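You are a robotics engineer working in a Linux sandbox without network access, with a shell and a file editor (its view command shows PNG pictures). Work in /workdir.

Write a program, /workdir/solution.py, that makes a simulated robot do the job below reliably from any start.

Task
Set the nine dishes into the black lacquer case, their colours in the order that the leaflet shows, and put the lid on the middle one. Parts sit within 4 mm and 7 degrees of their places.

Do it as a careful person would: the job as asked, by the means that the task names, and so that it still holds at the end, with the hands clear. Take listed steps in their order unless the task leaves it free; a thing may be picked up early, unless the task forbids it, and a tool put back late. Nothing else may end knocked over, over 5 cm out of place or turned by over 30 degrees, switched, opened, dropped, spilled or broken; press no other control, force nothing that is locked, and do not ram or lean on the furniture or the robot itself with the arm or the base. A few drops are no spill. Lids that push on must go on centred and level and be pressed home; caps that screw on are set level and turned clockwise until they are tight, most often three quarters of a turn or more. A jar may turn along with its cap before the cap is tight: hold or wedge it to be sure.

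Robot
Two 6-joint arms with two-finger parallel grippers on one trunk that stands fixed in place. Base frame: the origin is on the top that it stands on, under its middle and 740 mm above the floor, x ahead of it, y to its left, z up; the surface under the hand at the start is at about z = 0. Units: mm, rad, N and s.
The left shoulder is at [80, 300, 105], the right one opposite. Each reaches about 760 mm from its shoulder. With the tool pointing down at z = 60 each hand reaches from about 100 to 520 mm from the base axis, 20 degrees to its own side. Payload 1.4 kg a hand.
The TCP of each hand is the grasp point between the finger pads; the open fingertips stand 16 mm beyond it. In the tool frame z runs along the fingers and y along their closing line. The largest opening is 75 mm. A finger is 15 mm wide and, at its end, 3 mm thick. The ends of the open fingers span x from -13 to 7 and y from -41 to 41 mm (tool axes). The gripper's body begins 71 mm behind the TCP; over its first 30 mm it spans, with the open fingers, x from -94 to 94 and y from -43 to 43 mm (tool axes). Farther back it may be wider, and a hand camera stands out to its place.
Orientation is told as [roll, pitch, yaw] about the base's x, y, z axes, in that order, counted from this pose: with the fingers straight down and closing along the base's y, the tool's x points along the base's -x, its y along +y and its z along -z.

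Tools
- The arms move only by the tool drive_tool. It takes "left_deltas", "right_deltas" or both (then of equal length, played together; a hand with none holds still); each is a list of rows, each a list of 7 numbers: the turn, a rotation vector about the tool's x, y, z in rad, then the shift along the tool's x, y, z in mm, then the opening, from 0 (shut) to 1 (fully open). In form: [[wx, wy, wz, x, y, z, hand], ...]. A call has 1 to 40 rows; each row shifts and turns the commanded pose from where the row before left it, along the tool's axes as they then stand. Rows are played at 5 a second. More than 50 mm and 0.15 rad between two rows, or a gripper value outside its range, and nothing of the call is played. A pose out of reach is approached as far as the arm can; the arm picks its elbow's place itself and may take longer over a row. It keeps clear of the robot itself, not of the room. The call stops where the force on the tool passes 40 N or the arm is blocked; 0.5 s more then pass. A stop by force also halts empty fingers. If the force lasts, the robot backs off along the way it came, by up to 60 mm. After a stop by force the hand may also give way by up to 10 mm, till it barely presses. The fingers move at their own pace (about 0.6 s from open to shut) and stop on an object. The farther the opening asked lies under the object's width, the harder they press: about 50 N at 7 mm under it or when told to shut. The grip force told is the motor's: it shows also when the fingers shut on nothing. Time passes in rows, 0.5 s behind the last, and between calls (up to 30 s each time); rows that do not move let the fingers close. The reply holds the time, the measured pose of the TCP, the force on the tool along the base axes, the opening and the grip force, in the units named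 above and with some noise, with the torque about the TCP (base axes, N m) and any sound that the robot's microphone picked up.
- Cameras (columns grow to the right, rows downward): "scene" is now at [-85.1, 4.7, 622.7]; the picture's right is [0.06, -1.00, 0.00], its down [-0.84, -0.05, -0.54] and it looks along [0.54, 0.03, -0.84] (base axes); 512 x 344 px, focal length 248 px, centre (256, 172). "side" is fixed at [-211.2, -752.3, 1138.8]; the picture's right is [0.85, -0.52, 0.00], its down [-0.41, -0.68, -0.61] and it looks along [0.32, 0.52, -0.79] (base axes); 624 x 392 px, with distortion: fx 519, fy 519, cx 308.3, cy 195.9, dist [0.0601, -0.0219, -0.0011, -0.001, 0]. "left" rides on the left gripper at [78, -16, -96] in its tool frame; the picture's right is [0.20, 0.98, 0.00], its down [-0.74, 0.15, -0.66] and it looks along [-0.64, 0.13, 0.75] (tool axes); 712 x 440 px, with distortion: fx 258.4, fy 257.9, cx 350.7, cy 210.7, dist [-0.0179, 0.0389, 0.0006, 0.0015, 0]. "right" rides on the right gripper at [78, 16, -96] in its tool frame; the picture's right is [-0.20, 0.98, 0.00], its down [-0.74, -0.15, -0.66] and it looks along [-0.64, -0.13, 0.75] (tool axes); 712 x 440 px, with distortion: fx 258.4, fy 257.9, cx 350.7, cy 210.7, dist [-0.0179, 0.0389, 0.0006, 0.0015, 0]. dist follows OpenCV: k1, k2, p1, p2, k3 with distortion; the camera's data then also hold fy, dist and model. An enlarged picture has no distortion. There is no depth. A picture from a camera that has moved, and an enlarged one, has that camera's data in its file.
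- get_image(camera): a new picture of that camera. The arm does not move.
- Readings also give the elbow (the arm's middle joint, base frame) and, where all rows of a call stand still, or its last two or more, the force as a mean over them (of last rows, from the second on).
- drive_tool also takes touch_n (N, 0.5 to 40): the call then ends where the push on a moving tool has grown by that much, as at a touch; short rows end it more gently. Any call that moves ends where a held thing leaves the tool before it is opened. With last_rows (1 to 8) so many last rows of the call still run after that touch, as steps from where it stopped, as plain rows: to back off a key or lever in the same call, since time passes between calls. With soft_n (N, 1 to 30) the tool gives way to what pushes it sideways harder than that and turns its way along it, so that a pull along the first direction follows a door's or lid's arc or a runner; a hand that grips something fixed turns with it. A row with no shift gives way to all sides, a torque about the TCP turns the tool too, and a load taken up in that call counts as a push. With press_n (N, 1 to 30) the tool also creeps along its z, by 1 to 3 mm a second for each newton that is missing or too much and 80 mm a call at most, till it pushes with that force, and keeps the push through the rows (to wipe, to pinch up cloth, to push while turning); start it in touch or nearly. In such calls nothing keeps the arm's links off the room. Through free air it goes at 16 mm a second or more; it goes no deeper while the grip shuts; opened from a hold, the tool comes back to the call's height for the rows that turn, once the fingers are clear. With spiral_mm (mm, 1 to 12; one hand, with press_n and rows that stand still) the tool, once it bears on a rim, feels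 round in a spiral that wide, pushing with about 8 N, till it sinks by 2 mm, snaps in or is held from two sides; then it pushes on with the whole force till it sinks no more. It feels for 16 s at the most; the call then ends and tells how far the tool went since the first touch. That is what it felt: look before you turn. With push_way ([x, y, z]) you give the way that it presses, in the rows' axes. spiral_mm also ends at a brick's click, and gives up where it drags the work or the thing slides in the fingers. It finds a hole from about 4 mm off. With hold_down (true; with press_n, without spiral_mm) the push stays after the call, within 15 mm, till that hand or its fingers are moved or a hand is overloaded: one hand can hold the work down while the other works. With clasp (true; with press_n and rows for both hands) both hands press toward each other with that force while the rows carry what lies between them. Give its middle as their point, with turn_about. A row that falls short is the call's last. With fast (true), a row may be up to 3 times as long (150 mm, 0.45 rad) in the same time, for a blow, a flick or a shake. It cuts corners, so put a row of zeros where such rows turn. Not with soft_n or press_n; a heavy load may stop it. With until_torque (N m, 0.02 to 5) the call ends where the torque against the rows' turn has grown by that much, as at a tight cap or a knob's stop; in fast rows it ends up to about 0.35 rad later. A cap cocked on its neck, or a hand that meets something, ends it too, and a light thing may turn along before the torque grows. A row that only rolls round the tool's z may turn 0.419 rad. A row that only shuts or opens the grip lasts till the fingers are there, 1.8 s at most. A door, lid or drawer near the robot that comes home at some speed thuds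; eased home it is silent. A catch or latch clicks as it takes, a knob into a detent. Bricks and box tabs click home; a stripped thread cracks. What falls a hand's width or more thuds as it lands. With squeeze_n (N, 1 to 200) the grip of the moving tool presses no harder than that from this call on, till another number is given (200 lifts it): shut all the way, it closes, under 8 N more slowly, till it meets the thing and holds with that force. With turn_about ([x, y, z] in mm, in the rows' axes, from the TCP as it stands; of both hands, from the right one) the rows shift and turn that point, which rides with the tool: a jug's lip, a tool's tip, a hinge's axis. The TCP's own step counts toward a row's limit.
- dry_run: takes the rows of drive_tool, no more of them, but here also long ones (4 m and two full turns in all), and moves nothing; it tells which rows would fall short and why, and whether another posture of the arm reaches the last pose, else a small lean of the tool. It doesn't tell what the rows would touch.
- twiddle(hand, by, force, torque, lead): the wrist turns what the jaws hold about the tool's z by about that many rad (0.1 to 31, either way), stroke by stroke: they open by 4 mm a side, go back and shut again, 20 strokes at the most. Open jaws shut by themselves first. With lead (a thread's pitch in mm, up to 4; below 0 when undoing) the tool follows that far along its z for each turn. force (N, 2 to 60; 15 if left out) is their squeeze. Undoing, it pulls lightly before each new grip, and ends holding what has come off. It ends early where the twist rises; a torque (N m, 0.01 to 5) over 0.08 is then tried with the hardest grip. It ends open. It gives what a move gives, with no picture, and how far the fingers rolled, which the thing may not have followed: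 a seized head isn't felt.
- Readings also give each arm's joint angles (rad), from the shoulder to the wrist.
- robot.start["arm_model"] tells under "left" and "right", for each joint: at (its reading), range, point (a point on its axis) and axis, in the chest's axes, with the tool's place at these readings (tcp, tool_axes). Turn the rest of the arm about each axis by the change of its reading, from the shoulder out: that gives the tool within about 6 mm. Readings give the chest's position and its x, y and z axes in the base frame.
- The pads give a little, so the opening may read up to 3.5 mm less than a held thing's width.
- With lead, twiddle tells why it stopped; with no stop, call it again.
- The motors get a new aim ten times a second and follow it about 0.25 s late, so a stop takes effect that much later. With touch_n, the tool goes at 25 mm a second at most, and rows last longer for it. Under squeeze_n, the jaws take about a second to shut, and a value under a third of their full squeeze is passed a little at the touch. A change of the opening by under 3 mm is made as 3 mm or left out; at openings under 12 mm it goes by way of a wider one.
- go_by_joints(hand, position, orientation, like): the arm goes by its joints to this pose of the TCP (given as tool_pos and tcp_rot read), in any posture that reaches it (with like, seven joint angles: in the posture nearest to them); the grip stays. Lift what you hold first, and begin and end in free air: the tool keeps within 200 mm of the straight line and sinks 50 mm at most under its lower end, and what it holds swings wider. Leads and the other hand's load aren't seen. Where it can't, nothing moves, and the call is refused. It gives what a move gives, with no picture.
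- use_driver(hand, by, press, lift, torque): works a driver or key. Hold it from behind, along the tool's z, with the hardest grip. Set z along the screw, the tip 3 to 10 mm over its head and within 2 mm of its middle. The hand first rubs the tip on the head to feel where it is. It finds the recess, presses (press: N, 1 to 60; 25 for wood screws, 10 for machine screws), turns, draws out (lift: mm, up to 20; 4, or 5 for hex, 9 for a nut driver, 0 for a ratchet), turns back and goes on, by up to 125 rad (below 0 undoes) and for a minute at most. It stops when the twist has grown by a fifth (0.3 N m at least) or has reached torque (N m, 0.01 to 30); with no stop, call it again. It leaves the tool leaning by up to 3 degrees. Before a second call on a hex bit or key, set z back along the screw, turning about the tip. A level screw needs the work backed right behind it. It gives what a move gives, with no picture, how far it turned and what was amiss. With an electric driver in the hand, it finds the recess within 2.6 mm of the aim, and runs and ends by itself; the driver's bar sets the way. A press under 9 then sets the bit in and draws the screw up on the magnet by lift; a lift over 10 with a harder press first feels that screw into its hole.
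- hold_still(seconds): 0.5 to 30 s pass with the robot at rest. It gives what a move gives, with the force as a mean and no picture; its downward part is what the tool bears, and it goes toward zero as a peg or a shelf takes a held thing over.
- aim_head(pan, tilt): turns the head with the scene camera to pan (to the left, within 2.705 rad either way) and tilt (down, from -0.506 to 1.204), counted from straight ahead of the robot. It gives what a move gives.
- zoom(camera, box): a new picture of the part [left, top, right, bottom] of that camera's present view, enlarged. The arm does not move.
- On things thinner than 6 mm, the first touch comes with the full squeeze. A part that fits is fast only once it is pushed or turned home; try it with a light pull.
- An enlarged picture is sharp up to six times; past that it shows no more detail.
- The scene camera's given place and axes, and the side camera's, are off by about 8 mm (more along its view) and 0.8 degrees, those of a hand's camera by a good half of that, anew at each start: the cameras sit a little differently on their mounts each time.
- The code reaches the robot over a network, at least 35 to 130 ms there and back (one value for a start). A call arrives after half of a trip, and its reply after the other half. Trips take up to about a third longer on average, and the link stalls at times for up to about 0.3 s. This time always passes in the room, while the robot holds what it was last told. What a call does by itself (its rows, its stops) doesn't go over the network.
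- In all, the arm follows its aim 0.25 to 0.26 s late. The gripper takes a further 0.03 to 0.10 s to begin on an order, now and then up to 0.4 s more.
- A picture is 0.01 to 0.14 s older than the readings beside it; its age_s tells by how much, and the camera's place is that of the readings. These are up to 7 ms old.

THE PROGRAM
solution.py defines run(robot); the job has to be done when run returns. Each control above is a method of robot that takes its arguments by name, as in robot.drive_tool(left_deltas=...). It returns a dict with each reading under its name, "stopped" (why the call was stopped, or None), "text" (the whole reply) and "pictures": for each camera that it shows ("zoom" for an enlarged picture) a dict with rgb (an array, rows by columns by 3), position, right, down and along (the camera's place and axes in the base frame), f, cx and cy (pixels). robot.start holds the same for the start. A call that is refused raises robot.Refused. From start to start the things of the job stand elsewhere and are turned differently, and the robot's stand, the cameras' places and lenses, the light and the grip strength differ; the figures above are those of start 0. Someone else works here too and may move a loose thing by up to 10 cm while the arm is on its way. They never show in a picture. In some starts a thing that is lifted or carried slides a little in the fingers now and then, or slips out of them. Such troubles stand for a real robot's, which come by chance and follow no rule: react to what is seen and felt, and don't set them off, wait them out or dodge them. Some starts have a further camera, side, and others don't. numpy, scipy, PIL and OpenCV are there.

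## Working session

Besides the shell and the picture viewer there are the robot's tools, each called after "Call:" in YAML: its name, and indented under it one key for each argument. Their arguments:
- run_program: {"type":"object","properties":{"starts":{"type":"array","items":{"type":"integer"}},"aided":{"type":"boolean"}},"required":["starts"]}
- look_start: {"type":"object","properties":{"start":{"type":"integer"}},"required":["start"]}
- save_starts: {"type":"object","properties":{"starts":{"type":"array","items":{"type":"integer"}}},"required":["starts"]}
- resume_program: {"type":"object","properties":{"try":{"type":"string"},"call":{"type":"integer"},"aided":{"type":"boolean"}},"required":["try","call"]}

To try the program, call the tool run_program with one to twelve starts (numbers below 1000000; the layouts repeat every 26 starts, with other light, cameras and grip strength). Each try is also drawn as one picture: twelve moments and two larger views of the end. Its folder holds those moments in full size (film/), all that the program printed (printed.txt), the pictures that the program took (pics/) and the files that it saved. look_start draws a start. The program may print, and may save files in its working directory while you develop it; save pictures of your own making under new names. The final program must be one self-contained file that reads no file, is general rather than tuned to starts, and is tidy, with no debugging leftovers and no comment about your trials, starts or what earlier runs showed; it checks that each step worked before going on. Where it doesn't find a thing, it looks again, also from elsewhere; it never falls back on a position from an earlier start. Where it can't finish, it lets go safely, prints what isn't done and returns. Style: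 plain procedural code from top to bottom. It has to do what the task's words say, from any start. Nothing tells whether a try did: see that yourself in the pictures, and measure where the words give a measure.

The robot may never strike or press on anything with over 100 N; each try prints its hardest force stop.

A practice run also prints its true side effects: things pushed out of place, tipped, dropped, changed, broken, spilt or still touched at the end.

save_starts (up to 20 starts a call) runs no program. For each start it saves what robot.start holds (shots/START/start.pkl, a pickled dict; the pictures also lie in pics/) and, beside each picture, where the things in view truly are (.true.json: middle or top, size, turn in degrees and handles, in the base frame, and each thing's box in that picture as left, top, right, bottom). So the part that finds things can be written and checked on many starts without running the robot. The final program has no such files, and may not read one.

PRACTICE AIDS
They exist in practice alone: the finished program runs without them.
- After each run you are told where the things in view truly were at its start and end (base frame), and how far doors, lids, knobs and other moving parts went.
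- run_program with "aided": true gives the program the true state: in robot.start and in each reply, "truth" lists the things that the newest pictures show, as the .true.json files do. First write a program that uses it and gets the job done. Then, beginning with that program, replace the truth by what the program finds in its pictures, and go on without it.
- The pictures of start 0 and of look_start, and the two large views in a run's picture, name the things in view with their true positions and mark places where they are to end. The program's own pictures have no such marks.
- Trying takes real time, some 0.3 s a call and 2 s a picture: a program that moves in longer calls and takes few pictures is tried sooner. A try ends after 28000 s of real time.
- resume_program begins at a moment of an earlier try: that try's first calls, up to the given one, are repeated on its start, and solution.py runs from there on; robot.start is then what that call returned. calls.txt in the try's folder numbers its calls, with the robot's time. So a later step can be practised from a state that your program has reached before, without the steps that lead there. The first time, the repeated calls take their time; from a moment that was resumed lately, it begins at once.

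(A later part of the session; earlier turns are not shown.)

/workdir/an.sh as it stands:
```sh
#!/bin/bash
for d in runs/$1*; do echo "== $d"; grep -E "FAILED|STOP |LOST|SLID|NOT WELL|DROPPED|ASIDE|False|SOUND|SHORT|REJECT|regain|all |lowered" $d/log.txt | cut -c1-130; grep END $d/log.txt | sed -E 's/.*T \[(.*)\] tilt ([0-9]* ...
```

Call:
run_program:
  starts: [146,153,135,144,147,152,132,143]
  aided: true

```text
start 146: the program ran to its end; ended at 795 s after 427 calls; force stops 0; side effects: none; picture: runs/019_start146/film.png
truly, at the start (base frame, mm): lacquer case middle [324.0, 86.0, 9.0], turned -87.0 degrees; carrot dish middle [240.0, -108.0, 26.0], turned -29.0 degrees; cucumber dish middle [267.0, 292.0, 26.0], turned -81.0 degrees; egg yolk dish middle [185.0, 375.0, 22.0], turned 88.0 degrees; beef dish middle [276.0, -211.0, 26.0], turned 88.0 degrees; egg white dish middle [383.0, -266.0, 26.0], turned 138.0 degrees; pepper dish middle [265.0, 402.0, 26.0], turned 96.0 degrees; mushroom dish middle [249.0, -316.0, 26.0], turned 9.0 degrees; radish dish middle [350.0, 551.0, 26.0], turned -172.0 degrees; wheat wrap dish middle [371.0, 313.0, 32.0], turned -79.0 degrees; inlaid lid middle [378.0, -127.0, 24.0], turned 149.0 degrees; dish board middle [323.0, -209.0, 4.0], turned -88.0 degrees; dish board middle [312.0, 402.0, 4.0], turned -89.0 degrees
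truly, at the end (base frame, mm): lacquer case middle [324.0, 86.0, 9.0], turned -87.0 degrees; carrot dish middle [249.0, 82.0, 24.0], turned -87.0 degrees; cucumber dish middle [276.0, 30.0, 24.0], turned -41.0 degrees; egg yolk dish middle [330.0, 12.0, 24.0], turned 4.0 degrees; beef dish middle [380.0, 38.0, 24.0], turned 48.0 degrees; egg white dish middle [398.0, 91.0, 24.0], turned 94.0 degrees; pepper dish middle [373.0, 141.0, 24.0], turned 139.0 degrees; mushroom dish middle [318.0, 161.0, 24.0], turned -177.0 degrees; radish dish middle [268.0, 134.0, 24.0], turned -130.0 degrees; wheat wrap dish middle [325.0, 86.0, 30.0], turned -86.0 degrees; inlaid lid middle [324.0, 85.0, 63.0], turned -177.0 degrees; dish board middle [312.0, 402.0, 4.0], turned -89.0 degrees
Done: the nine dishes are in the case and the lid is on the middle one.

start 153: the program ran to its end; ended at 800 s after 410 calls; force stops 0; side effects: none; picture: runs/019_start153/film.png
truly, at the start (base frame, mm): lacquer case middle [324.0, 0.0, 9.0], turned -87.0 degrees; carrot dish middle [226.0, -189.0, 26.0], turned 165.0 degrees; cucumber dish middle [271.0, 202.0, 26.0], turned -83.0 degrees; egg yolk dish middle [232.0, 474.0, 26.0], turned -67.0 degrees; beef dish middle [279.0, -325.0, 26.0], turned 29.0 degrees; egg white dish middle [381.0, -344.0, 26.0], turned 105.0 degrees; pepper dish middle [272.0, 312.0, 26.0], turned 94.0 degrees; mushroom dish middle [274.0, -449.0, 26.0], turned 132.0 degrees; radish dish middle [369.0, 388.0, 26.0], turned 155.0 degrees; wheat wrap dish middle [393.0, 216.0, 32.0], turned 78.0 degrees; inlaid lid middle [384.0, -216.0, 24.0], turned 10.0 degrees; dish board middle [325.0, -299.0, 4.0], turned -85.0 degrees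; dish board middle [319.0, 312.0, 4.0], turned -91.0 degrees; nine dishes leaflet middle [596.0, 122.0, 133.0], turned -89.0 degrees
truly, at the end (base frame, mm): lacquer case middle [324.0, 0.0, 9.0], turned -87.0 degrees; carrot dish middle [249.0, -3.0, 24.0], turned -87.0 degrees; cucumber dish middle [274.0, -55.0, 24.0], turned -43.0 degrees; egg yolk dish middle [327.0, -74.0, 24.0], turned 2.0 degrees; beef dish middle [379.0, -50.0, 24.0], turned 48.0 degrees; egg white dish middle [398.0, 2.0, 24.0], turned 93.0 degrees; pepper dish middle [373.0, 55.0, 24.0], turned 138.0 degrees; mushroom dish middle [321.0, 72.0, 24.0], turned -177.0 degrees; radish dish middle [269.0, 49.0, 24.0], turned -132.0 degrees; wheat wrap dish middle [324.0, 2.0, 30.0], turned 48.0 degrees; inlaid lid middle [323.0, 1.0, 63.0], turned 48.0 degrees
Done: the nine dishes are in the case and the lid is on the middle one.

start 135: the program ran to its end; ended at 884 s after 474 calls; force stops 0; side effects: none; picture: runs/019_start135/film.png
truly, at the start (base frame, mm): lacquer case middle [335.0, 10.0, 9.0], turned -90.0 degrees; carrot dish middle [236.0, -165.0, 26.0], turned -164.0 degrees; cucumber dish middle [276.0, 231.0, 26.0], turned -90.0 degrees; egg yolk dish middle [329.0, 474.0, 26.0], turned -80.0 degrees; beef dish middle [263.0, -294.0, 26.0], turned 89.0 degrees; egg white dish middle [389.0, -329.0, 26.0], turned -175.0 degrees; pepper dish middle [291.0, 340.0, 26.0], turned 87.0 degrees; mushroom dish middle [312.0, -446.0, 26.0], turned -28.0 degrees; radish dish middle [433.0, 384.0, 26.0], turned 169.0 degrees; wheat wrap dish middle [398.0, 198.0, 32.0], turned 42.0 degrees; inlaid lid middle [371.0, -220.0, 24.0], turned -122.0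 degrees; dish board middle [338.0, 333.0, 4.0], turned -98.0 degrees; dish board middle [310.0, -292.0, 4.0], turned -87.0 degrees; nine dishes leaflet middle [604.0, 92.0, 133.0], turned -92.0 degrees
truly, at the end (base frame, mm): lacquer case middle [335.0, 10.0, 9.0], turned -90.0 degrees; carrot dish middle [262.0, 10.0, 24.0], turned -90.0 degrees; cucumber dish middle [281.0, -41.0, 24.0], turned -45.0 degrees; egg yolk dish middle [335.0, -64.0, 24.0], turned 0.0 degrees; beef dish middle [388.0, -41.0, 24.0], turned 45.0 degrees; egg white dish middle [409.0, 9.0, 24.0], turned 89.0 degrees; pepper dish middle [387.0, 61.0, 24.0], turned 135.0 degrees; mushroom dish middle [337.0, 84.0, 24.0], turned 180.0 degrees; radish dish middle [283.0, 64.0, 24.0], turned -135.0 degrees; wheat wrap dish middle [335.0, 10.0, 30.0], turned 45.0 degrees; inlaid lid middle [334.0, 9.0, 63.0], turned -90.0 degrees
Done: the nine dishes are in the case and the lid is on the middle one.

start 144: the program ran to its end; ended at 1075 s after 628 calls; force stops 0; side effects: none; picture: runs/019_start144/film.png
truly, at the start (base frame, mm): lacquer case middle [348.0, 8.0, 9.0], turned -91.0 degrees; carrot dish middle [253.0, -168.0, 26.0], turned 128.0 degrees; cucumber dish middle [268.0, 205.0, 26.0], turned -82.0 degrees; egg yolk dish middle [243.0, 462.0, 26.0], turned 131.0 degrees; beef dish middle [262.0, -340.0, 26.0], turned 105.0 degrees; egg white dish middle [392.0, -357.0, 26.0], turned 45.0 degrees; pepper dish middle [268.0, 315.0, 26.0], turned 95.0 degrees; mushroom dish middle [221.0, -461.0, 25.0], turned 8.0 degrees; radish dish middle [399.0, 369.0, 26.0], turned -176.0 degrees; wheat wrap dish middle [392.0, 195.0, 32.0], turned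 -44.0 degrees; inlaid lid middle [374.0, -209.0, 24.0], turned -104.0 degrees; dish board middle [315.0, 315.0, 4.0], turned -90.0 degrees; dish board middle [313.0, -297.0, 4.0], turned -92.0 degrees; nine dishes leaflet middle [585.0, -28.0, 133.0], turned -86.0 degrees
truly, at the end (base frame, mm): lacquer case middle [348.0, 8.0, 9.0], turned -91.0 degrees; carrot dish middle [274.0, 10.0, 24.0], turned -92.0 degrees; cucumber dish middle [294.0, -41.0, 24.0], turned -47.0 degrees; egg yolk dish middle [345.0, -66.0, 24.0], turned -2.0 degrees; beef dish middle [398.0, -46.0, 24.0], turned 43.0 degrees; egg white dish middle [421.0, 6.0, 24.0], turned 87.0 degrees; pepper dish middle [403.0, 58.0, 24.0], turned 133.0 degrees; mushroom dish middle [351.0, 82.0, 24.0], turned 178.0 degrees; radish dish middle [298.0, 63.0, 24.0], turned -136.0 degrees; wheat wrap dish middle [347.0, 10.0, 30.0], turned -48.0 degrees; inlaid lid middle [347.0, 9.0, 63.0], turned -93.0 degrees
Done: the nine dishes are in the case and the lid is on the middle one.

start 147: the program ran to its end; ended at 904 s after 486 calls; force stops 0; side effects: none; picture: runs/019_start147/film.png
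truly, at the start (base frame, mm): lacquer case middle [324.0, 76.0, 9.0], turned -85.0 degrees; carrot dish middle [195.0, -111.0, 23.0], turned 138.0 degrees; cucumber dish middle [267.0, 261.0, 26.0], turned 99.0 degrees; egg yolk dish middle [293.0, 496.0, 26.0], turned -102.0 degrees; beef dish middle [275.0, -276.0, 26.0], turned 88.0 degrees; egg white dish middle [367.0, -295.0, 26.0], turned 100.0 degrees; pepper dish middle [285.0, 386.0, 26.0], turned 91.0 degrees; mushroom dish middle [268.0, -403.0, 26.0], turned 86.0 degrees; radish dish middle [393.0, 449.0, 26.0], turned 40.0 degrees; wheat wrap dish middle [383.0, 288.0, 32.0], turned -84.0 degrees; inlaid lid middle [373.0, -155.0, 24.0], turned -102.0 degrees; dish board middle [315.0, -245.0, 4.0], turned -90.0 degrees; dish board middle [332.0, 382.0, 4.0], turned -94.0 degrees; nine dishes leaflet middle [564.0, 131.0, 133.0], turned -91.0 degrees
truly, at the end (base frame, mm): lacquer case middle [324.0, 76.0, 9.0], turned -85.0 degrees; carrot dish middle [249.0, 71.0, 24.0], turned -85.0 degrees; cucumber dish middle [276.0, 21.0, 24.0], turned -40.0 degrees; egg yolk dish middle [331.0, 3.0, 24.0], turned 5.0 degrees; beef dish middle [380.0, 28.0, 24.0], turned 49.0 degrees; egg white dish middle [397.0, 83.0, 24.0], turned 95.0 degrees; pepper dish middle [370.0, 134.0, 24.0], turned 141.0 degrees; mushroom dish middle [319.0, 151.0, 24.0], turned -175.0 degrees; radish dish middle [266.0, 123.0, 24.0], turned -131.0 degrees; wheat wrap dish middle [323.0, 79.0, 30.0], turned -130.0 degrees; inlaid lid middle [324.0, 78.0, 63.0], turned -86.0 degrees
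Done: the nine dishes are in the case and the lid is on the middle one.

start 152: the program ran to its end; ended at 916 s after 491 calls; force stops 0; side effects: none; picture: runs/019_start152/film.png
truly, at the start (base frame, mm): lacquer case middle [368.0, 9.0, 9.0], turned -88.0 degrees; carrot dish middle [231.0, -186.0, 26.0], turned -156.0 degrees; cucumber dish middle [268.0, 203.0, 26.0], turned -84.0 degrees; egg yolk dish middle [226.0, 440.0, 26.0], turned -130.0 degrees; beef dish middle [260.0, -309.0, 26.0], turned 107.0 degrees; egg white dish middle [367.0, -345.0, 26.0], turned 100.0 degrees; pepper dish middle [330.0, 320.0, 26.0], turned -5.0 degrees; mushroom dish middle [245.0, -451.0, 26.0], turned 163.0 degrees; radish dish middle [354.0, 465.0, 26.0], turned -66.0 degrees; wheat wrap dish middle [392.0, 212.0, 32.0], turned -112.0 degrees; inlaid lid middle [373.0, -205.0, 24.0], turned -102.0 degrees; dish board middle [320.0, 311.0, 4.0], turned -92.0 degrees; dish board middle [315.0, -295.0, 4.0], turned -90.0 degrees; nine dishes leaflet middle [601.0, 77.0, 133.0], turned -90.0 degrees
truly, at the end (base frame, mm): lacquer case middle [368.0, 9.0, 9.0], turned -88.0 degrees; carrot dish middle [294.0, 7.0, 24.0], turned -88.0 degrees; cucumber dish middle [318.0, -44.0, 24.0], turned -44.0 degrees; egg yolk dish middle [369.0, -65.0, 24.0], turned 1.0 degrees; beef dish middle [421.0, -42.0, 24.0], turned 46.0 degrees; egg white dish middle [441.0, 12.0, 24.0], turned 91.0 degrees; pepper dish middle [420.0, 62.0, 24.0], turned 137.0 degrees; mushroom dish middle [368.0, 82.0, 24.0], turned -179.0 degrees; radish dish middle [315.0, 61.0, 24.0], turned -134.0 degrees; wheat wrap dish middle [369.0, 9.0, 30.0], turned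 -134.0 degrees; inlaid lid middle [368.0, 8.0, 63.0], turned -89.0 degrees
Done: the nine dishes are in the case and the lid is on the middle one.

start 132: the program ran to its end; ended at 962 s after 519 calls; force stops 0; side effects: none; picture: runs/019_start132/film.png
truly, at the start (base frame, mm): lacquer case middle [360.0, 23.0, 9.0], turned -93.0 degrees; carrot dish middle [268.0, -185.0, 26.0], turned -96.0 degrees; cucumber dish middle [265.0, 205.0, 26.0], turned -83.0 degrees; egg yolk dish middle [200.0, 431.0, 24.0], turned -157.0 degrees; beef dish middle [268.0, -295.0, 26.0], turned 86.0 degrees; egg white dish middle [386.0, -338.0, 26.0], turned -106.0 degrees; pepper dish middle [268.0, 315.0, 26.0], turned 94.0 degrees; mushroom dish middle [247.0, -467.0, 24.0], turned -153.0 degrees; radish dish middle [412.0, 433.0, 26.0], turned -135.0 degrees; wheat wrap dish middle [390.0, 281.0, 32.0], turned 141.0 degrees; inlaid lid middle [373.0, -205.0, 24.0], turned -102.0 degrees; dish board middle [315.0, 314.0, 4.0], turned -91.0 degrees; dish board middle [315.0, -295.0, 4.0], turned -90.0 degrees; nine dishes leaflet middle [599.0, 50.0, 133.0], turned -93.0 degrees
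truly, at the end (base frame, mm): lacquer case middle [360.0, 23.0, 9.0], turned -93.0 degrees; carrot dish middle [286.0, 28.0, 24.0], turned -94.0 degrees; cucumber dish middle [305.0, -27.0, 24.0], turned -48.0 degrees; egg yolk dish middle [356.0, -51.0, 24.0], turned -3.0 degrees; beef dish middle [409.0, -33.0, 24.0], turned 42.0 degrees; egg white dish middle [434.0, 21.0, 24.0], turned 88.0 degrees; pepper dish middle [414.0, 74.0, 24.0], turned 132.0 degrees; mushroom dish middle [364.0, 96.0, 24.0], turned 178.0 degrees; radish dish middle [310.0, 78.0, 24.0], turned -138.0 degrees; wheat wrap dish middle [360.0, 24.0, 30.0], turned 87.0 degrees; inlaid lid middle [359.0, 23.0, 63.0], turned -47.0 degrees
Done: the nine dishes are in the case and the lid is on the middle one.

start 143: the program ran to its end; ended at 876 s after 469 calls; force stops 0; side effects: none; picture: runs/019_start143/film.png
truly, at the start (base frame, mm): lacquer case middle [330.0, 8.0, 9.0], turned -102.0 degrees; carrot dish middle [226.0, -191.0, 26.0], turned 39.0 degrees; cucumber dish middle [289.0, 215.0, 26.0], turned -76.0 degrees; egg yolk dish middle [233.0, 439.0, 26.0], turned 169.0 degrees; beef dish middle [263.0, -319.0, 26.0], turned 94.0 degrees; egg white dish middle [382.0, -329.0, 26.0], turned 100.0 degrees; pepper dish middle [277.0, 324.0, 26.0], turned 101.0 degrees; mushroom dish middle [235.0, -449.0, 26.0], turned 145.0 degrees; radish dish middle [362.0, 421.0, 26.0], turned 144.0 degrees; wheat wrap dish middle [385.0, 270.0, 32.0], turned -11.0 degrees; inlaid lid middle [355.0, -216.0, 24.0], turned -94.0 degrees; dish board middle [324.0, 329.0, 4.0], turned -84.0 degrees; dish board middle [310.0, -313.0, 4.0], turned -82.0 degrees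; nine dishes leaflet middle [595.0, 11.0, 133.0], turned -85.0 degrees
truly, at the end (base frame, mm): lacquer case middle [330.0, 8.0, 9.0], turned -102.0 degrees; carrot dish middle [259.0, 24.0, 24.0], turned -101.0 degrees; cucumber dish middle [268.0, -32.0, 24.0], turned -57.0 degrees; egg yolk dish middle [317.0, -65.0, 24.0], turned -12.0 degrees; beef dish middle [373.0, -53.0, 24.0], turned 33.0 degrees; egg white dish middle [403.0, -7.0, 24.0], turned 78.0 degrees; pepper dish middle [393.0, 48.0, 24.0], turned 124.0 degrees; mushroom dish middle [345.0, 80.0, 24.0], turned 169.0 degrees; radish dish middle [289.0, 69.0, 24.0], turned -146.0 degrees; wheat wrap dish middle [331.0, 9.0, 30.0], turned -56.0 degrees; inlaid lid middle [330.0, 9.0, 63.0], turned -57.0 degrees
Done: the nine dishes are in the case and the lid is on the middle one.
```

```bash
cd /workdir && ls && cat mk.sh && wc -l src/*.py && ./an.sh 019
```

```text
D.pkl
FIX.pkl
TINT.pkl
V.pkl
an.sh
build.sh
bundle.py
bundle2.py
cal.py
cal2.py
dev.py
devlog.py
devlog2.py
e1.py
e2.py
e3.py
e4.py
e5.py
e6.py
ed.py
exp2.py
exp3.py
exp4.py
exp5.py
exp6.py
exp7.py
exp8.py
fing.py
geo.py
kin.py
lay.py
m1.png
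m2.png
m3.png
mk.sh
mkD.py
mont.py
mv.py
pics
plotlay.py
runs
shots
show.py
solution.py
src
src_old1
src_old2
src_old3
start0
t1.py
t10.py
t11.py
t12.py
t13.py
t14.py
t15.py
t16.py
t17.py
t18.py
t19.py
t2.py
t20.py
t21.py
t22.py
t23.py
t24.py
t25.py
t26.py
t27.py
t28.py
t29.py
t3.py
t30.py
t31.py
t32.py
t33.py
t34.py
t35.py
t36.py
t37.py
t38.py
t39.py
t4.py
t40.py
t41.py
t42.py
t43.py
t44.py
t45.py
t5.py
t6.py
t7.py
t8.py
t9.py
v.py
#!/bin/bash
cd /workdir; cat src/[a-j]_*.py "$@" > solution.py; python3 -c "import ast;ast.parse(open('solution.py').read())"
   78 src/a_head.py
  157 src/b_shapes.py
  209 src/c_vision.py
   90 src/d_kin.py
  224 src/e_motion.py
  119 src/f_search.py
   98 src/g_plan.py
  198 src/h_handling.py
  194 src/i_survey.py
  156 src/j_main.py
 1523 total
== runs/019_start132
22 L68 all [0.93, 0.93, 0.93, 0.93, 0.93, 0.93, 0.92, 0.87, 0.92, 0.95]
179 L217  left cucumber dish FAILED T [0.4, -0.3, 7.0] tilt 0 yaw 0
200 L219  lowered True [265.9, 206.88, 4.0] [260.12, 209.65, 33.26]
205 L219  PUT ASIDE
322 L295  lowered True [290.0, 425.0, 4.0] [265.12, 409.34, 51.29]
370 L325   SLID [-5.82, 0.4, 4.9, 0.52, 9.79, 0.43] 0.43 0.75
438 L367 STOP drive_tool stopped in row 19 (right hand): the held thing left the tool; the commanded pose is now the measured one
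438 L367   swing FAILED
438 L367  left beef dish FAILED T [-281.2, -100.8, 65.0] tilt 1 yaw -2
445 L369   held LOST 0.0 0.12 0.2
445 L369  PUT ASIDE
459 L369   regain right False
(-1.1,-0.2,0.0|0|-1) (0.4,-0.3,0.0|0|0) (-0.1,-0.1,0.0|0|0) (-1.1,-0.4,0.0|0|0) (1.9,-0.0,0.0|0|1) (1.8,-0.3,0.0|0|0) (-0.2,0.9,0.0|0|1) (0.4,-0.3,0.0|0|0) (-1.0,-0.1,0.0|0|0) (0.1,-1.0,0.0|0|1) 
== runs/019_start135
22 L68 all [0.94, 0.93, 0.93, 0.93, 0.93, 0.92, 0.9, 0.9, 0.94, 0.95]
201 L184  lowered True [332.65, 478.44, 4.0] [328.92, 481.89, 39.22]
397 L316  lowered True [392.46, -331.58, 4.0] [394.11, -337.35, 36.9]
607 L472  lowered True [313.62, -448.02, 4.0] [313.18, -453.04, 40.12]
(-0.0,1.0,0.0|0|0) (-2.1,-0.2,0.0|0|0) (0.0,0.0,0.0|0|0) (1.4,0.5,0.0|0|0) (-1.0,0.0,0.0|0|-1) (-0.7,1.2,0.0|0|0) (-2.0,0.0,0.0|0|0) (-1.4,-1.0,0.0|0|0) (0.0,0.0,0.0|0|0) (1.0,-1.0,0.0|0|0) 
== runs/019_start143
21 L68 all [0.93, 0.93, 0.93, 0.93, 0.93, 0.93, 0.92, 0.92, 0.95, 0.95]
73 L96  lowered True [226.91, -191.67, 4.0] [221.38, -186.25, 41.22]
255 L211  lowered True [234.35, 442.2, 4.0] [236.4, 438.19, 39.47]
617 L483   NOT WELL [3.13, 0.11, 0.55, 0.25, -0.06, 0.04] 2.6
(-0.9,1.2,0.0|0|1) (-0.2,0.2,0.0|0|0) (2.5,-0.1,0.0|0|0) (2.8,-0.6,0.0|0|0) (0.5,-0.5,0.0|0|0) (-0.8,-0.6,0.0|0|1) (0.3,0.5,0.0|0|1) (1.2,0.5,0.0|0|1) (-1.2,0.8,0.0|0|1) (-1.0,-0.2,0.0|0|0) 
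== runs/019_start144
21 L68 all [0.93, 0.93, 0.93, 0.93, 0.93, 0.93, 0.92, 0.86, 0.94, 0.95]
275 L233  lowered True [263.4, -341.67, 4.0] [264.09, -335.0, 38.48]
440 L388  left egg white dish FAILED T [2.3, 1.0, 4.0] tilt 2 yaw -1
463 L390  lowered True [395.1, -360.04, 4.0] [394.02, -359.55, 40.18]
468 L390  PUT ASIDE
658 L537  lowered True [265.0, -375.0, 4.0] [268.8, -370.73, 39.23]
762 L643  left mushroom dish FAILED T [0.3, 1.0, 15.0] tilt 1 yaw -1
791 L645  lowered True [267.2, -373.79, 4.0] [267.42, -372.55, 40.52]
796 L645  PUT ASIDE
(-0.7,-0.0,0.0|0|-1) (-2.3,1.1,0.0|0|-1) (-1.7,-0.0,0.0|0|-1) (-1.5,0.4,0.0|0|-1) (-0.7,1.0,0.0|0|-2) (-2.2,-0.3,0.0|0|-1) (-1.7,-0.0,0.0|0|-1) (-2.2,-0.3,0.0|0|0) (-2.0,-1.0,0.0|0|-2) (-1.0,-1.0,0.0|0|-2) 
== runs/019_start146
18 L91 all [0.93, 0.93, 0.93, 0.93, 0.92, 0.92, 0.92, 0.91, 0.93, 0.95]
147 L198   dry REJECT left [181.03, 367.32, 40.06] 33.59 left hand would fall short: row 11 (row 11: the arm would meet the robot'
334 L307  lowered True [290.0, -175.0, 4.0] [285.96, -169.6, 39.4]
527 L447  lowered True [290.0, -175.0, 4.0] [289.37, -183.16, 37.86]
(0.1,-1.1,0.0|0|0) (1.8,0.3,0.0|0|1) (2.1,-0.2,0.0|0|1) (1.8,0.3,0.0|0|-0) (1.1,-0.2,0.0|0|1) (0.4,0.3,0.0|0|1) (2.1,-1.2,0.0|0|0) (1.8,0.3,0.0|0|2) (0.1,1.0,0.0|0|1) (1.0,-0.1,0.0|0|-0) 
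== runs/019_start147
21 L91 all [0.94, 0.93, 0.93, 0.93, 0.93, 0.93, 0.91, 0.91, 0.92, 0.95]
76 L119  lowered True [115.0, -75.0, 4.0] [110.47, -80.37, 34.49]
222 L226   dry REJECT left [136.04, 171.04, 37.62] 24.48 left hand would fall short: row 11 (row 11: the arm would meet the robot'
222 L226   dry REJECT left [143.96, 178.96, 37.62] 15.98 left hand would fall short: row 11 (row 11: the arm would meet the robot'
222 L226   dry REJECT left [143.91, 178.91, 37.96] 21.28 left hand would fall short: row 11 (row 11: the arm would meet the robot'
263 L233  lowered True [140.0, 175.0, 4.0] [156.68, 151.09, 41.62]
284 L255   dry REJECT left [139.76, 175.0, 40.58] 12.56 left hand would fall short: row 11 (row 11: the arm would meet the robot's
284 L255   dry REJECT left [139.72, 174.95, 40.92] 18.39 left hand would fall short: row 11 (row 11: the arm would meet the robot'
301 L258  take FAILED 20.6
(-1.6,-1.2,0.0|0|0) (-1.4,1.0,0.0|0|0) (0.6,0.7,0.0|0|0) (-0.8,0.2,0.0|0|-1) (0.6,0.7,0.0|0|0) (2.0,0.0,0.0|0|1) (-1.6,-1.2,0.0|0|0) (1.3,-0.6,0.0|0|-1) (-3.1,-0.7,0.0|0|-0) (-2.0,0.2,0.0|0|-1) 
== runs/019_start152
21 L68 all [0.94, 0.93, 0.93, 0.93, 0.93, 0.93, 0.93, 0.92, 0.95, 0.95]
200 L188  lowered True [265.0, 225.0, 4.0] [270.09, 230.3, 37.88]
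408 L324  lowered True [370.64, -347.98, 4.0] [371.43, -342.71, 39.57]
533 L411  lowered True [331.61, 321.88, 4.0] [329.41, 327.29, 38.52]
645 L492 STOP drive_tool stopped in row 27 (right hand): the held thing left the tool; the commanded pose is now the measured one
645 L492   swing FAILED
645 L492  left mushroom dish FAILED T [140.0, 529.4, 67.0] tilt 0 yaw -20
645 L492  PUT ASIDE
654 L492   regain right False
(-0.6,-0.0,0.0|0|0) (-0.4,1.1,0.0|0|-1) (-1.6,0.0,0.0|0|-1) (-1.2,0.5,0.0|0|-1) (0.5,0.9,0.0|0|-1) (-1.9,-0.2,0.0|0|-0) (-2.5,1.0,0.0|0|-1) (-1.9,-0.2,0.0|0|-1) (0.0,1.0,0.0|0|-1) (1.0,-0.0,0.0|0|-1) 
== runs/019_start153
22 L60 all [0.93, 0.93, 0.93, 0.93, 0.93, 0.92, 0.92, 0.9, 0.95, 0.95]
354 L285  lowered True [385.83, -348.62, 4.0] [384.41, -353.71, 40.29]
381 L311  take FAILED 74.5
(-0.9,-1.1,0.0|0|0) (-0.4,-0.3,0.0|0|-1) (-0.9,-0.1,0.0|0|-1) (-0.4,-0.3,0.0|0|-0) (-1.9,-0.0,0.0|0|0) (0.4,0.3,0.0|0|-0) (-0.8,1.9,0.0|0|0) (0.4,0.3,0.0|0|0) (-2.0,0.1,0.0|0|0) (-1.1,-0.9,0.0|0|0) 
```

```bash
cd /workdir && cat src/a_head.py src/b_shapes.py src/c_vision.py
```

```text
"""Set nine dishes into the lacquer case as the leaflet shows, and put the lid on the middle one.

Poses are 4 x 4 matrices, lengths are in mm and angles in rad. A thing's own frame stands on the
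middle of its underside; a ring dish's y axis points at its narrow end.
"""
import cv2
import numpy as np
from scipy.ndimage import gaussian_filter1d, maximum_filter
from scipy.optimize import linear_sum_assignment
from scipy.spatial import ConvexHull
from scipy.spatial.transform import Rotation

UP = np.array([0.0, 0.0, 1.0])
EIGHTH = np.pi / 4


# ---------------------------------------------------------------- poses

def turn(vector):
    """The rotation matrix of a rotation vector."""
    return cv2.Rodrigues(np.asarray(vector, float))[0]


def turn_of(matrix):
    """The rotation vector of a rotation matrix or pose."""
    return Rotation.from_matrix(matrix[:3, :3]).as_rotvec()


def frame(place=(0, 0, 0), axes=None):
    pose = np.eye(4)
    pose[:3, 3] = place
    if axes is not None:
        pose[:3, :3] = axes
    return pose


def upright(place, yaw):
    return frame(place, turn([0, 0, yaw]))


def raised(pose, by):
    return frame([0, 0, by]) @ pose


def inverse(pose):
    return frame(-pose[:3, :3].T @ pose[:3, 3], pose[:3, :3].T)


def carry(pose, points):
    return np.asarray(points) @ pose[:3, :3].T + pose[:3, 3]


def nudged(pose, step):
    """The pose after a shift and a turn along its own axes."""
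    return pose @ frame(step[:3], turn(step[3:]))


def step_between(start, end):
    change = inverse(start) @ end
    return np.r_[change[:3, 3], turn_of(change)]


def yaw_of(pose):
    return np.arctan2(pose[1, 0] - pose[0, 1], pose[0, 0] + pose[1, 1])


def lean_of(pose):
    return np.arccos(np.clip(pose[2, 2], -1, 1))


def wrapped(angle, period=2 * np.pi):
    return (angle + period / 2) % period - period / 2


def unit(vector):
    return vector / (np.linalg.norm(vector, axis=-1, keepdims=True) + 1e-12)


# ---------------------------------------------------------------- the shapes of the things

DISH_OUTLINE = np.array([[-40.75, -28.6], [40.75, -28.6], [17.1, 28.6], [-17.1, 28.6]])
DISH_HEIGHT, DISH_WALL, DISH_TAPER = 35.9, 2.8, 2.5
BOWL_RADIUS, BOWL_HEIGHT, BOWL_WALL, BOWL_TAPER = 41.9, 48.0, 2.8, 2.4
CASE_RADIUS, CASE_HEIGHT, CASE_WALL, CASE_FLOOR = 107.6, 18.0, 4.6, 6.0
RIB_ENDS, RIB_HEIGHT, RIB_WIDTH = (53.0, 106.0), 9.0, 2.7
RING_RADIUS = 74.0
LID_RADIUS, LID_PLUG, LID_TOP, LID_HEIGHT, KNOB_RADIUS = 41.6, 7.0, 12.0, 32.0, 8.0
PAGE_SIZE, PAGE_SLOPE, LEAFLET_DEPTH = np.array([420.0, 297.0]), np.pi / 3, 193.0
PLATE_BACK, PLATE_FRONT, PLATE_SIDE = 25.0, 93.0, 200.0
INLAY = np.array([[14.3, 0], [25.3, -5.2], [34.7, 0], [25.3, 5.2]])
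FINGER = {"toe": [6, 0, 16], "tip": [5.9, 2.8, 16], "knee": [6.1, 7.5, -11.1], "shoulder": [6.2, 25.7, -55],
          "heel": [-6.5, 0, 15.9], "back": [-45.2, 0, -36.2], "root": [6, 0, -66], "hip": [-58, 25, -55]}


def octagon(apothem):
    angles = EIGHTH * (np.arange(8) + 0.5)
    return apothem / np.cos(EIGHTH / 2) * np.c_[np.cos(angles), np.sin(angles)]


def at_height(outline, z):
    return np.c_[outline, np.full(len(outline), z)]


def sides_of(outline):
    """The ends and the outward normal of each side of a level, anticlockwise outline."""
    return [(a, b, unit(np.cross(b - a, UP))) for a, b in zip(outline, np.roll(outline, -1, 0))]


def inset(outline, by):
    normals = np.array([normal[:2] for _, _, normal in sides_of(at_height(outline, 0))])
    both = normals + np.roll(normals, 1, 0)
    return outline - by * both / (both * normals).sum(1, keepdims=True)


def prism(outline, low, high):
    return np.r_[at_height(outline, low), at_height(outline, high)]


def planes_of(points):
    return np.unique(ConvexHull(points).equations.round(6), axis=0)


def blocks_at(shape, pose):
    return [planes @ inverse(pose) for planes in shape["blocks"]]


def edge(a, b, across, face=UP, width=0.0, light=0, weight=1.0, piece=11.0):
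    """An edge cut into pieces. It borders the face that lies across from it and looks along face.

    With a width it is the middle of a band of red lacquer; else light tells whether the face is
    lighter (1) or darker (-1) than what lies beside it.
    """
    count = max(1, round(np.linalg.norm(b - a) / piece))
    return [{"a": a + (b - a) * (k + 0.1) / count, "b": a + (b - a) * (k + 0.9) / count, "across": across,
             "face": face, "width": width, "light": light, "weight": weight} for k in range(count)]


def shape_of(pieces, solids, hull):
    """Edges to fit, blocks that hide edges, and the corners of the hull."""
    return {"edges": {key: np.array([piece[key] for piece in pieces], float) for key in pieces[0]},
            "blocks": [planes_of(solid) for solid in solids], "hull": hull}


def dish_shape(outline, height, wall, taper):
    """A dish with this outline at its rim; its foot is narrower by the taper all round."""
    rim, foot = at_height(outline, height), at_height(inset(outline, taper), 0)
    pieces = []
    for a, b, out in sides_of(at_height(inset(outline, wall / 2), height)):
        pieces += edge(a + 2 * unit(b - a), b - 2 * unit(b - a), -out, width=wall)
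    for (a, b, out), (above_a, above_b, _) in zip(sides_of(foot), sides_of(rim)):
        face = unit(out - UP * taper / height)
        pieces += edge(a, b, UP, face, weight=0.5)
        pieces += edge(a, above_a, unit(b - a), face, weight=0.35)
        pieces += edge(b, above_b, unit(a - b), face, weight=0.35)
    solid = np.r_[at_height(inset(outline, taper + 0.4), 0.4), at_height(inset(outline, 0.4), height - 0.4)]
    return shape_of(pieces, [solid], np.r_[foot, rim])


def case_shape():
    pieces, walls = [], []
    for a, b, out in sides_of(at_height(octagon(CASE_RADIUS), CASE_HEIGHT)):
        pieces += edge(a, b, -out, light=-1, weight=0.7)
        pieces += edge(a - CASE_WALL * out, b - CASE_WALL * out, out, weight=0.2)
        top = np.array([a - 0.4 * out, b - 0.4 * out, a - 4 * out, b - 4 * out])
        walls.append(prism(top[:, :2], 0, CASE_HEIGHT - 0.4))
    for along in unit(at_height(octagon(1), 0)):
        inner, outer = (along * radius + UP * RIB_HEIGHT for radius in RIB_ENDS)
        pieces += edge(inner, outer, np.cross(UP, along), width=RIB_WIDTH)
    return shape_of(pieces, walls, prism(octagon(CASE_RADIUS), 0, CASE_HEIGHT))


def lid_shape():
    pieces = []
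    for a, b, out in sides_of(at_height(octagon(LID_RADIUS), LID_TOP)):
        pieces += edge(a, b, -out, light=-1)
    for index in range(8):
        for a, b, out in sides_of(carry(upright([0, 0, 0], index * EIGHTH), at_height(INLAY, LID_TOP))):
            pieces += edge(a, b, -out, light=1, weight=0.6)
    knob = prism(octagon(KNOB_RADIUS + 1), LID_TOP, LID_HEIGHT)
    return shape_of(pieces, [knob], prism(octagon(LID_RADIUS), 0, LID_TOP))


def page_shape():
    """The leaflet's page, lying in its own x-y plane with its top towards y."""
    outline = at_height(PAGE_SIZE * [[-0.5, 0], [0.5, 0], [0.5, 1], [-0.5, 1]], 0)
    return shape_of([piece for a, b, out in sides_of(outline) for piece in edge(a, b, -out, light=1, piece=30.0)], [], outline)


def plates_shape():
    """The inner ends of the two dark plates that the arms stand on, in the base frame."""
    pieces, corners = [], []
    for sign in (-1, 1):
        back, front = (np.array([x, sign * PLATE_SIDE, 3]) for x in (PLATE_BACK, PLATE_FRONT))
        ahead, outward = np.array([1.0, 0, 0]), np.array([0.0, sign, 0])
        pieces += edge(back + 6 * ahead, front - 6 * ahead, outward, light=-1)
        pieces += edge(back + 6 * outward, back + 70 * outward, ahead, light=-1)
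        pieces += edge(front + 6 * outward, front + 70 * outward, -ahead, light=-1)
        corners += [back, front]
    return shape_of(pieces, [], np.array(corners))


def finger_corners(sign, opening):
    """The corners of one finger in the tool frame."""
    return {name: np.array([x, sign * (y + opening / 2), z]) for name, (x, y, z) in FINGER.items()}


def fingers_shape(opening):
    """Both fingers as the hand's camera sees them."""
    pieces, solids = [], []
    for sign in (-1, 1):
        at = finger_corners(sign, opening)
        inward, ahead = np.array([0, -sign, 0]), np.array([1.0, 0, 0])
        pieces += edge(at["tip"], at["knee"], inward, ahead, piece=5.0)
        pieces += edge(at["knee"], at["shoulder"], inward, ahead, weight=0.5)
        pieces += edge(at["heel"], at["back"], ahead, inward, weight=0.5)
        pieces += edge(at["toe"], at["heel"], -UP, inward, piece=4.0)
        pieces += edge(at["toe"], at["tip"], -UP, ahead, weight=2.0)
        solids += [np.array(list(at.values()))]
    return shape_of(pieces, [], np.concatenate(solids)) | {"solids": solids}


def joined(members):
    """One shape made of several, each given with its pose."""
    edges = {key: np.concatenate([carry(pose, shape["edges"][key]) if key in "ab" else
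                                  shape["edges"][key] @ pose[:3, :3].T if key in ("across", "face") else
                                  shape["edges"][key] for shape, pose in members]) for key in members[0][0]["edges"]}
    return {"edges": edges, "blocks": [block for shape, pose in members for block in blocks_at(shape, pose)],
            "hull": np.concatenate([carry(pose, shape["hull"]) for shape, pose in members])}


SHAPES = {"ring": dish_shape(DISH_OUTLINE, DISH_HEIGHT, DISH_WALL, DISH_TAPER), "case": case_shape(),
          "bowl": dish_shape(octagon(BOWL_RADIUS), BOWL_HEIGHT, BOWL_WALL, BOWL_TAPER), "lid": lid_shape(),
          "page": page_shape(), "plates": plates_shape()}


# ---------------------------------------------------------------- fitting shapes to pictures

RIM_TONE = np.array([139.0, 82.0, 64.0])
EDGE_NOISE = 0.45


def view_of(picture, pose=None):
    """A picture made ready for fitting; pose is where its camera is believed to be."""
    if pose is None:
        axes = np.c_[picture["right"], picture["down"], picture["along"]]
        pose = frame(picture["position"], Rotation.from_matrix(axes).as_matrix())
    rgb = picture["rgb"].astype(np.float32)
    gain = np.clip(170 / np.percentile(rgb[::4, ::4, 0], 90), 0.8, 1.8)
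    return {"pose": pose, "tone": 16 * np.sqrt(gain * rgb + 2), "rgb": rgb,
            "focal": np.array([picture["f"], picture.get("fy", picture["f"])]),
            "centre": np.array([picture["cx"], picture["cy"]]) - 0.5,
            "dist": picture.get("dist", np.zeros(5)), "blocks": []}


def project(view, points):
    """The pixels of points of the base frame; those behind the camera land far outside."""
    local = carry(inverse(view["pose"]), points)
    x, y = np.moveaxis(np.clip(local[..., :2] / np.maximum(local[..., 2:], 1), -3, 3), -1, 0)
    k1, k2, p1, p2, k3 = view["dist"]
    r = x * x + y * y
    grow = 1 + r * (k1 + r * (k2 + r * k3))
    flat = np.stack([x * grow + 2 * p1 * x * y + p2 * (r + 2 * x * x),
                     y * grow + 2 * p2 * x * y + p1 * (r + 2 * y * y)], -1)
    return view["centre"] + view["focal"] * flat


def point_under(view, pixel, height):
    """Where the ray of a pixel meets the level plane at that height."""
    ray = view["pose"][:3, :3] @ np.r_[(np.asarray(pixel) - view["centre"]) / view["focal"], 1]
    return view["pose"][:3, 3] + ray * (height - view["pose"][2, 3]) / ray[2]


def in_picture(view, pixels, border=2):
    rows, columns = view["rgb"].shape[:2]
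    return np.all((pixels > border) & (pixels < [columns - 1 - border, rows - 1 - border]), -1)


def sample(image, pixels):
    grid = pixels.reshape(len(pixels), -1, 2).astype(np.float32)
    found = cv2.remap(image, grid, None, cv2.INTER_LINEAR, borderMode=cv2.BORDER_REPLICATE)
    return found.reshape(pixels.shape[:-1] + image.shape[2:])


def hidden(eye, points, blocks):
    """Which points lie behind or within one of the convex blocks, each given by its planes."""
    covered = np.zeros(len(points), bool)
    for planes in blocks:
        at_eye = planes[:, :3] @ eye + planes[:, 3]
        rate = (points - eye) @ planes[:, :3].T
        crossing = -at_eye / np.where(np.abs(rate) < 1e-9, 1e-9, rate)
        enters = np.where(rate < 0, crossing, 0).max(1)
        leaves = np.where(rate >= 0, crossing, 1).min(1)
        covered |= enters < leaves
    return covered


def visible_edges(view, shape, pose):
    """The pieces of a shape's edges that the camera can see."""
    edges, eye = shape["edges"], view["pose"][:3, 3]
    blocks = view["blocks"] + blocks_at(shape, pose)
    seen = np.ones(len(edges["a"]), bool)
    for end in "ab":
        points = carry(pose, edges[end])
        seen &= in_picture(view, project(view, points)) & ~hidden(eye, points, blocks)
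    towards = unit(carry(inverse(pose), eye) - edges["a"])
    seen &= (towards * edges["face"]).sum(1) > 0.2
    seen &= np.abs((towards * unit(edges["b"] - edges["a"])).sum(1)) < 0.95
    return {key: value[seen] for key, value in edges.items()}


def likeness(tone):
    """How much a tone looks like red lacquer that faces up, from 0 to 1."""
    r, g, b = np.moveaxis(tone - RIM_TONE, -1, 0)
    light = (r + g + b) / 3
    return np.exp(-0.5 * ((light / np.where(light < 0, 19, 32)) ** 2
                          + ((r - g + 0.6 * np.maximum(light, 0)) / 16) ** 2 + ((g - b) / 12) ** 2))


def edge_profiles(view, edges, pose, reach, spacing):
    """How well the picture answers each piece of edge at offsets across it, up to reach pixels."""
    middle = (edges["a"] + edges["b"]) / 2
    a, b, m, aside = (project(view, carry(pose, points))
                      for points in (edges["a"], edges["b"], middle, middle + edges["across"]))
    normal = unit(b - a)[:, ::-1] * [1, -1]
    scale = ((aside - m) * normal).sum(1)
    normal *= np.where(scale < 0, -1, 1)[:, None]
    half = np.abs(scale) * edges["width"] / 2
    half = np.where(half > 0, np.maximum(half, 1.0), 0)
    count = int((reach + half.max() + 4) / spacing)
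    offsets = np.arange(-count, count + 1) * spacing
    line = m[:, None] + (b - a)[:, None] * np.linspace(-0.5, 0.5, 9)[:, None]
    tone = sample(view["tone"], line[:, None] + (normal[:, None] * offsets[:, None])[:, :, None]).mean(2)
    slope = gaussian_filter1d(tone, 0.7 / spacing, axis=1, order=1) / spacing
    steep = np.linalg.norm(slope, axis=2)
    sharp = steep / (steep + 7)
    like = likeness(tone)

    def shifted(values, by):
        index = np.clip(np.arange(len(offsets)) + np.round(by / spacing)[:, None], 0, len(offsets) - 1)
        return np.take_along_axis(values, index.astype(int), 1)

    core = np.maximum(half - 1.3, 0)
    within = sum(shifted(like, core * share) for share in (-1, -0.5, 0, 0.5, 1)) / 5
    rough = sum(shifted(sharp, np.maximum(half - 2.2, 0) * share) for share in (-1, 0, 1)) / 3
    outer, inner = (shifted(sharp, side * half) * (1 - 0.5 * shifted(like, side * (half + 1.8))) for side in (-1, 1))
    band = (0.15 + 0.85 * within) * (outer + inner + 2 * np.sqrt(outer * inner)) / 4
    band *= np.where(half[:, None] > 2.2, 1 - 0.6 * rough, 0.9) * 1.5
    rise = slope.sum(2) / (np.sqrt(3) * steep + 1e-6) * edges["light"][:, None]
    step = sharp * np.where(edges["light"][:, None] == 0, 1, np.clip(0.5 + rise, 0.15, 1))
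    answer = np.where(half[:, None] > 0, band, step)
    answer *= in_picture(view, m[:, None] + normal[:, None] * offsets[:, None], 0)
    centre = carry(pose, middle)
    motion = np.concatenate([np.broadcast_to(np.eye(3), (len(m), 3, 3)), np.cross(np.eye(3), middle[:, None])], 1)
    moved = project(view, centre[:, None] + 1e-3 * motion @ pose[:3, :3].T)
    jacobian = ((moved - m[:, None]) * normal[:, None]).sum(2) / 1e-3
    return {"offsets": offsets, "answer": answer, "steep": steep, "half": half, "jacobian": jacobian}


def search_step(view, shape, pose, prior, spread, share):
    """The best step from pose that many starts find; they are drawn from a share of the spread."""
    edges = visible_edges(view, shape, pose)
    if len(edges["a"]) < 6:
        return np.zeros(6)
    probe = edge_profiles(view, edges, pose, 1, 1.0)["jacobian"] * spread
    reach = float(np.clip(2.5 * share * np.median(np.linalg.norm(probe, axis=1)), 4, 60))
    spacing = 0.5 if reach < 14 else 1.0
    found = edge_profiles(view, edges, pose, reach, spacing)
    offsets, jacobian = found["offsets"], found["jacobian"] * spread
    answer = (found["answer"] ** 2 * edges["weight"][:, None]).astype(np.float32)
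    home = step_between(pose, prior) / spread
    pieces = np.arange(len(answer))

    def look_up(table, steps):
        index = np.round((steps @ jacobian.T - offsets[0]) / spacing).astype(int)
        return table[pieces, np.clip(index, 0, len(offsets) - 1)]

    def worth(table, steps):
        return look_up(table, steps).sum(1) - 0.06 * ((steps - home) ** 2).sum(1)

    steps = np.random.default_rng(0).normal(size=(4000, 6)) * share
    steps[0] = 0
    widths = [width for width in (6.0, 3.5, 2.0, 1.2) if width < reach / 2.5]
    kept = np.zeros((0, 6))
    for width in widths:
        span = int(2.5 * width / spacing)
        near = np.lib.stride_tricks.sliding_window_view(np.pad(answer, ((0, 0), (span, span))), 2 * span + 1, 1)
        near = near * np.exp(-0.5 * (np.arange(-span, span + 1) * spacing / width) ** 2).astype(np.float32)
        pull, target = near.max(2), offsets + (near.argmax(2) - span) * spacing
        kept = np.r_[kept, steps[np.argsort(-worth(pull, steps))[:40]]]
        for _ in range(3):
            weight = look_up(pull, kept) / width ** 2
            normal = (weight[:, None] * jacobian.T) @ jacobian + 0.12 * np.eye(6)
            right = (weight * look_up(target, kept)) @ jacobian + 0.12 * home
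            kept = np.linalg.solve(normal, right[..., None])[..., 0]
    return kept[np.argmax(worth(pull, kept))] * spread


def edge_misses(view, edges, pose, window):
    """For each edge near its expected place: the jacobian, how far off it lies and how clear it is."""
    found = edge_profiles(view, edges, pose, window + 1, 0.25)
    offsets, steep, half = found["offsets"], found["steep"], found["half"]
    peak = (steep >= np.roll(steep, 1, 1)) & (steep > np.roll(steep, -1, 1))
    fit = np.where(np.abs(offsets) <= window, found["answer"], 0).max(1)
    pieces = np.arange(len(half))
    misses, weights = [], []
    for side in (-1, 1):
        away = offsets - side * half[:, None]
        merit = np.sqrt(steep) * peak * np.exp(-0.5 * (away / window) ** 2) * (np.abs(away) < 1.5 * window)
        best = np.clip(merit.argmax(1), 1, len(offsets) - 2)
        before, top, after = (steep[pieces, best + shift] for shift in (-1, 0, 1))
        misses.append(away[pieces, best] + 0.25 * np.clip((before - after) / (2 * (before + after) - 4 * top - 1e-6), -1, 1))
        weights.append((merit.max(1) > 0) * (top / (top + 6)) ** 2 * np.clip(fit / 0.35, 0, 1) * edges["weight"]
                       * np.where(half > 0, 1, 0.5))
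    return np.tile(found["jacobian"], (2, 1)), np.concatenate(misses), np.concatenate(weights), fit


def spread_of(shift, lean, yaw=None, rise=None):
    """How far a pose may be off along and about its own axes."""
    return np.array([shift, shift, rise or shift, lean, lean, yaw or lean], float)


def locate(view, shape, prior, spread):
    """Fit a shape to a picture, from a prior pose that may be off by about the spread.

    Gives the pose, the share of the edges in view that the picture bears out, and the pose's covariance.
    """
    pose = prior
    for share in (1.0, 0.4, 0.15):
        pose = nudged(pose, search_step(view, shape, pose, prior, spread, share))
    for window in (1.8, 1.3, 1.0):
        edges = visible_edges(view, shape, pose)
        if len(edges["a"]) < 6:
            return prior, 0.0, np.diag(spread ** 2)
        jacobian, misses, weights, fit = edge_misses(view, edges, pose, window)
        step, home = np.zeros(6), step_between(pose, prior)
        for _ in range(6):
            weight = weights / (1 + ((misses - jacobian @ step) / (0.4 * window)) ** 2) / EDGE_NOISE ** 2
            normal = (jacobian.T * weight) @ jacobian + np.diag(spread ** -2.0)
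            step = np.linalg.solve(normal, jacobian.T @ (weight * misses) + home / spread ** 2)
        pose = nudged(pose, step)
    quality = (np.clip(fit / 0.5, 0, 1) * edges["weight"]).sum() / (edges["weight"].sum() + 2)
    return pose, quality, np.linalg.inv(normal)
```

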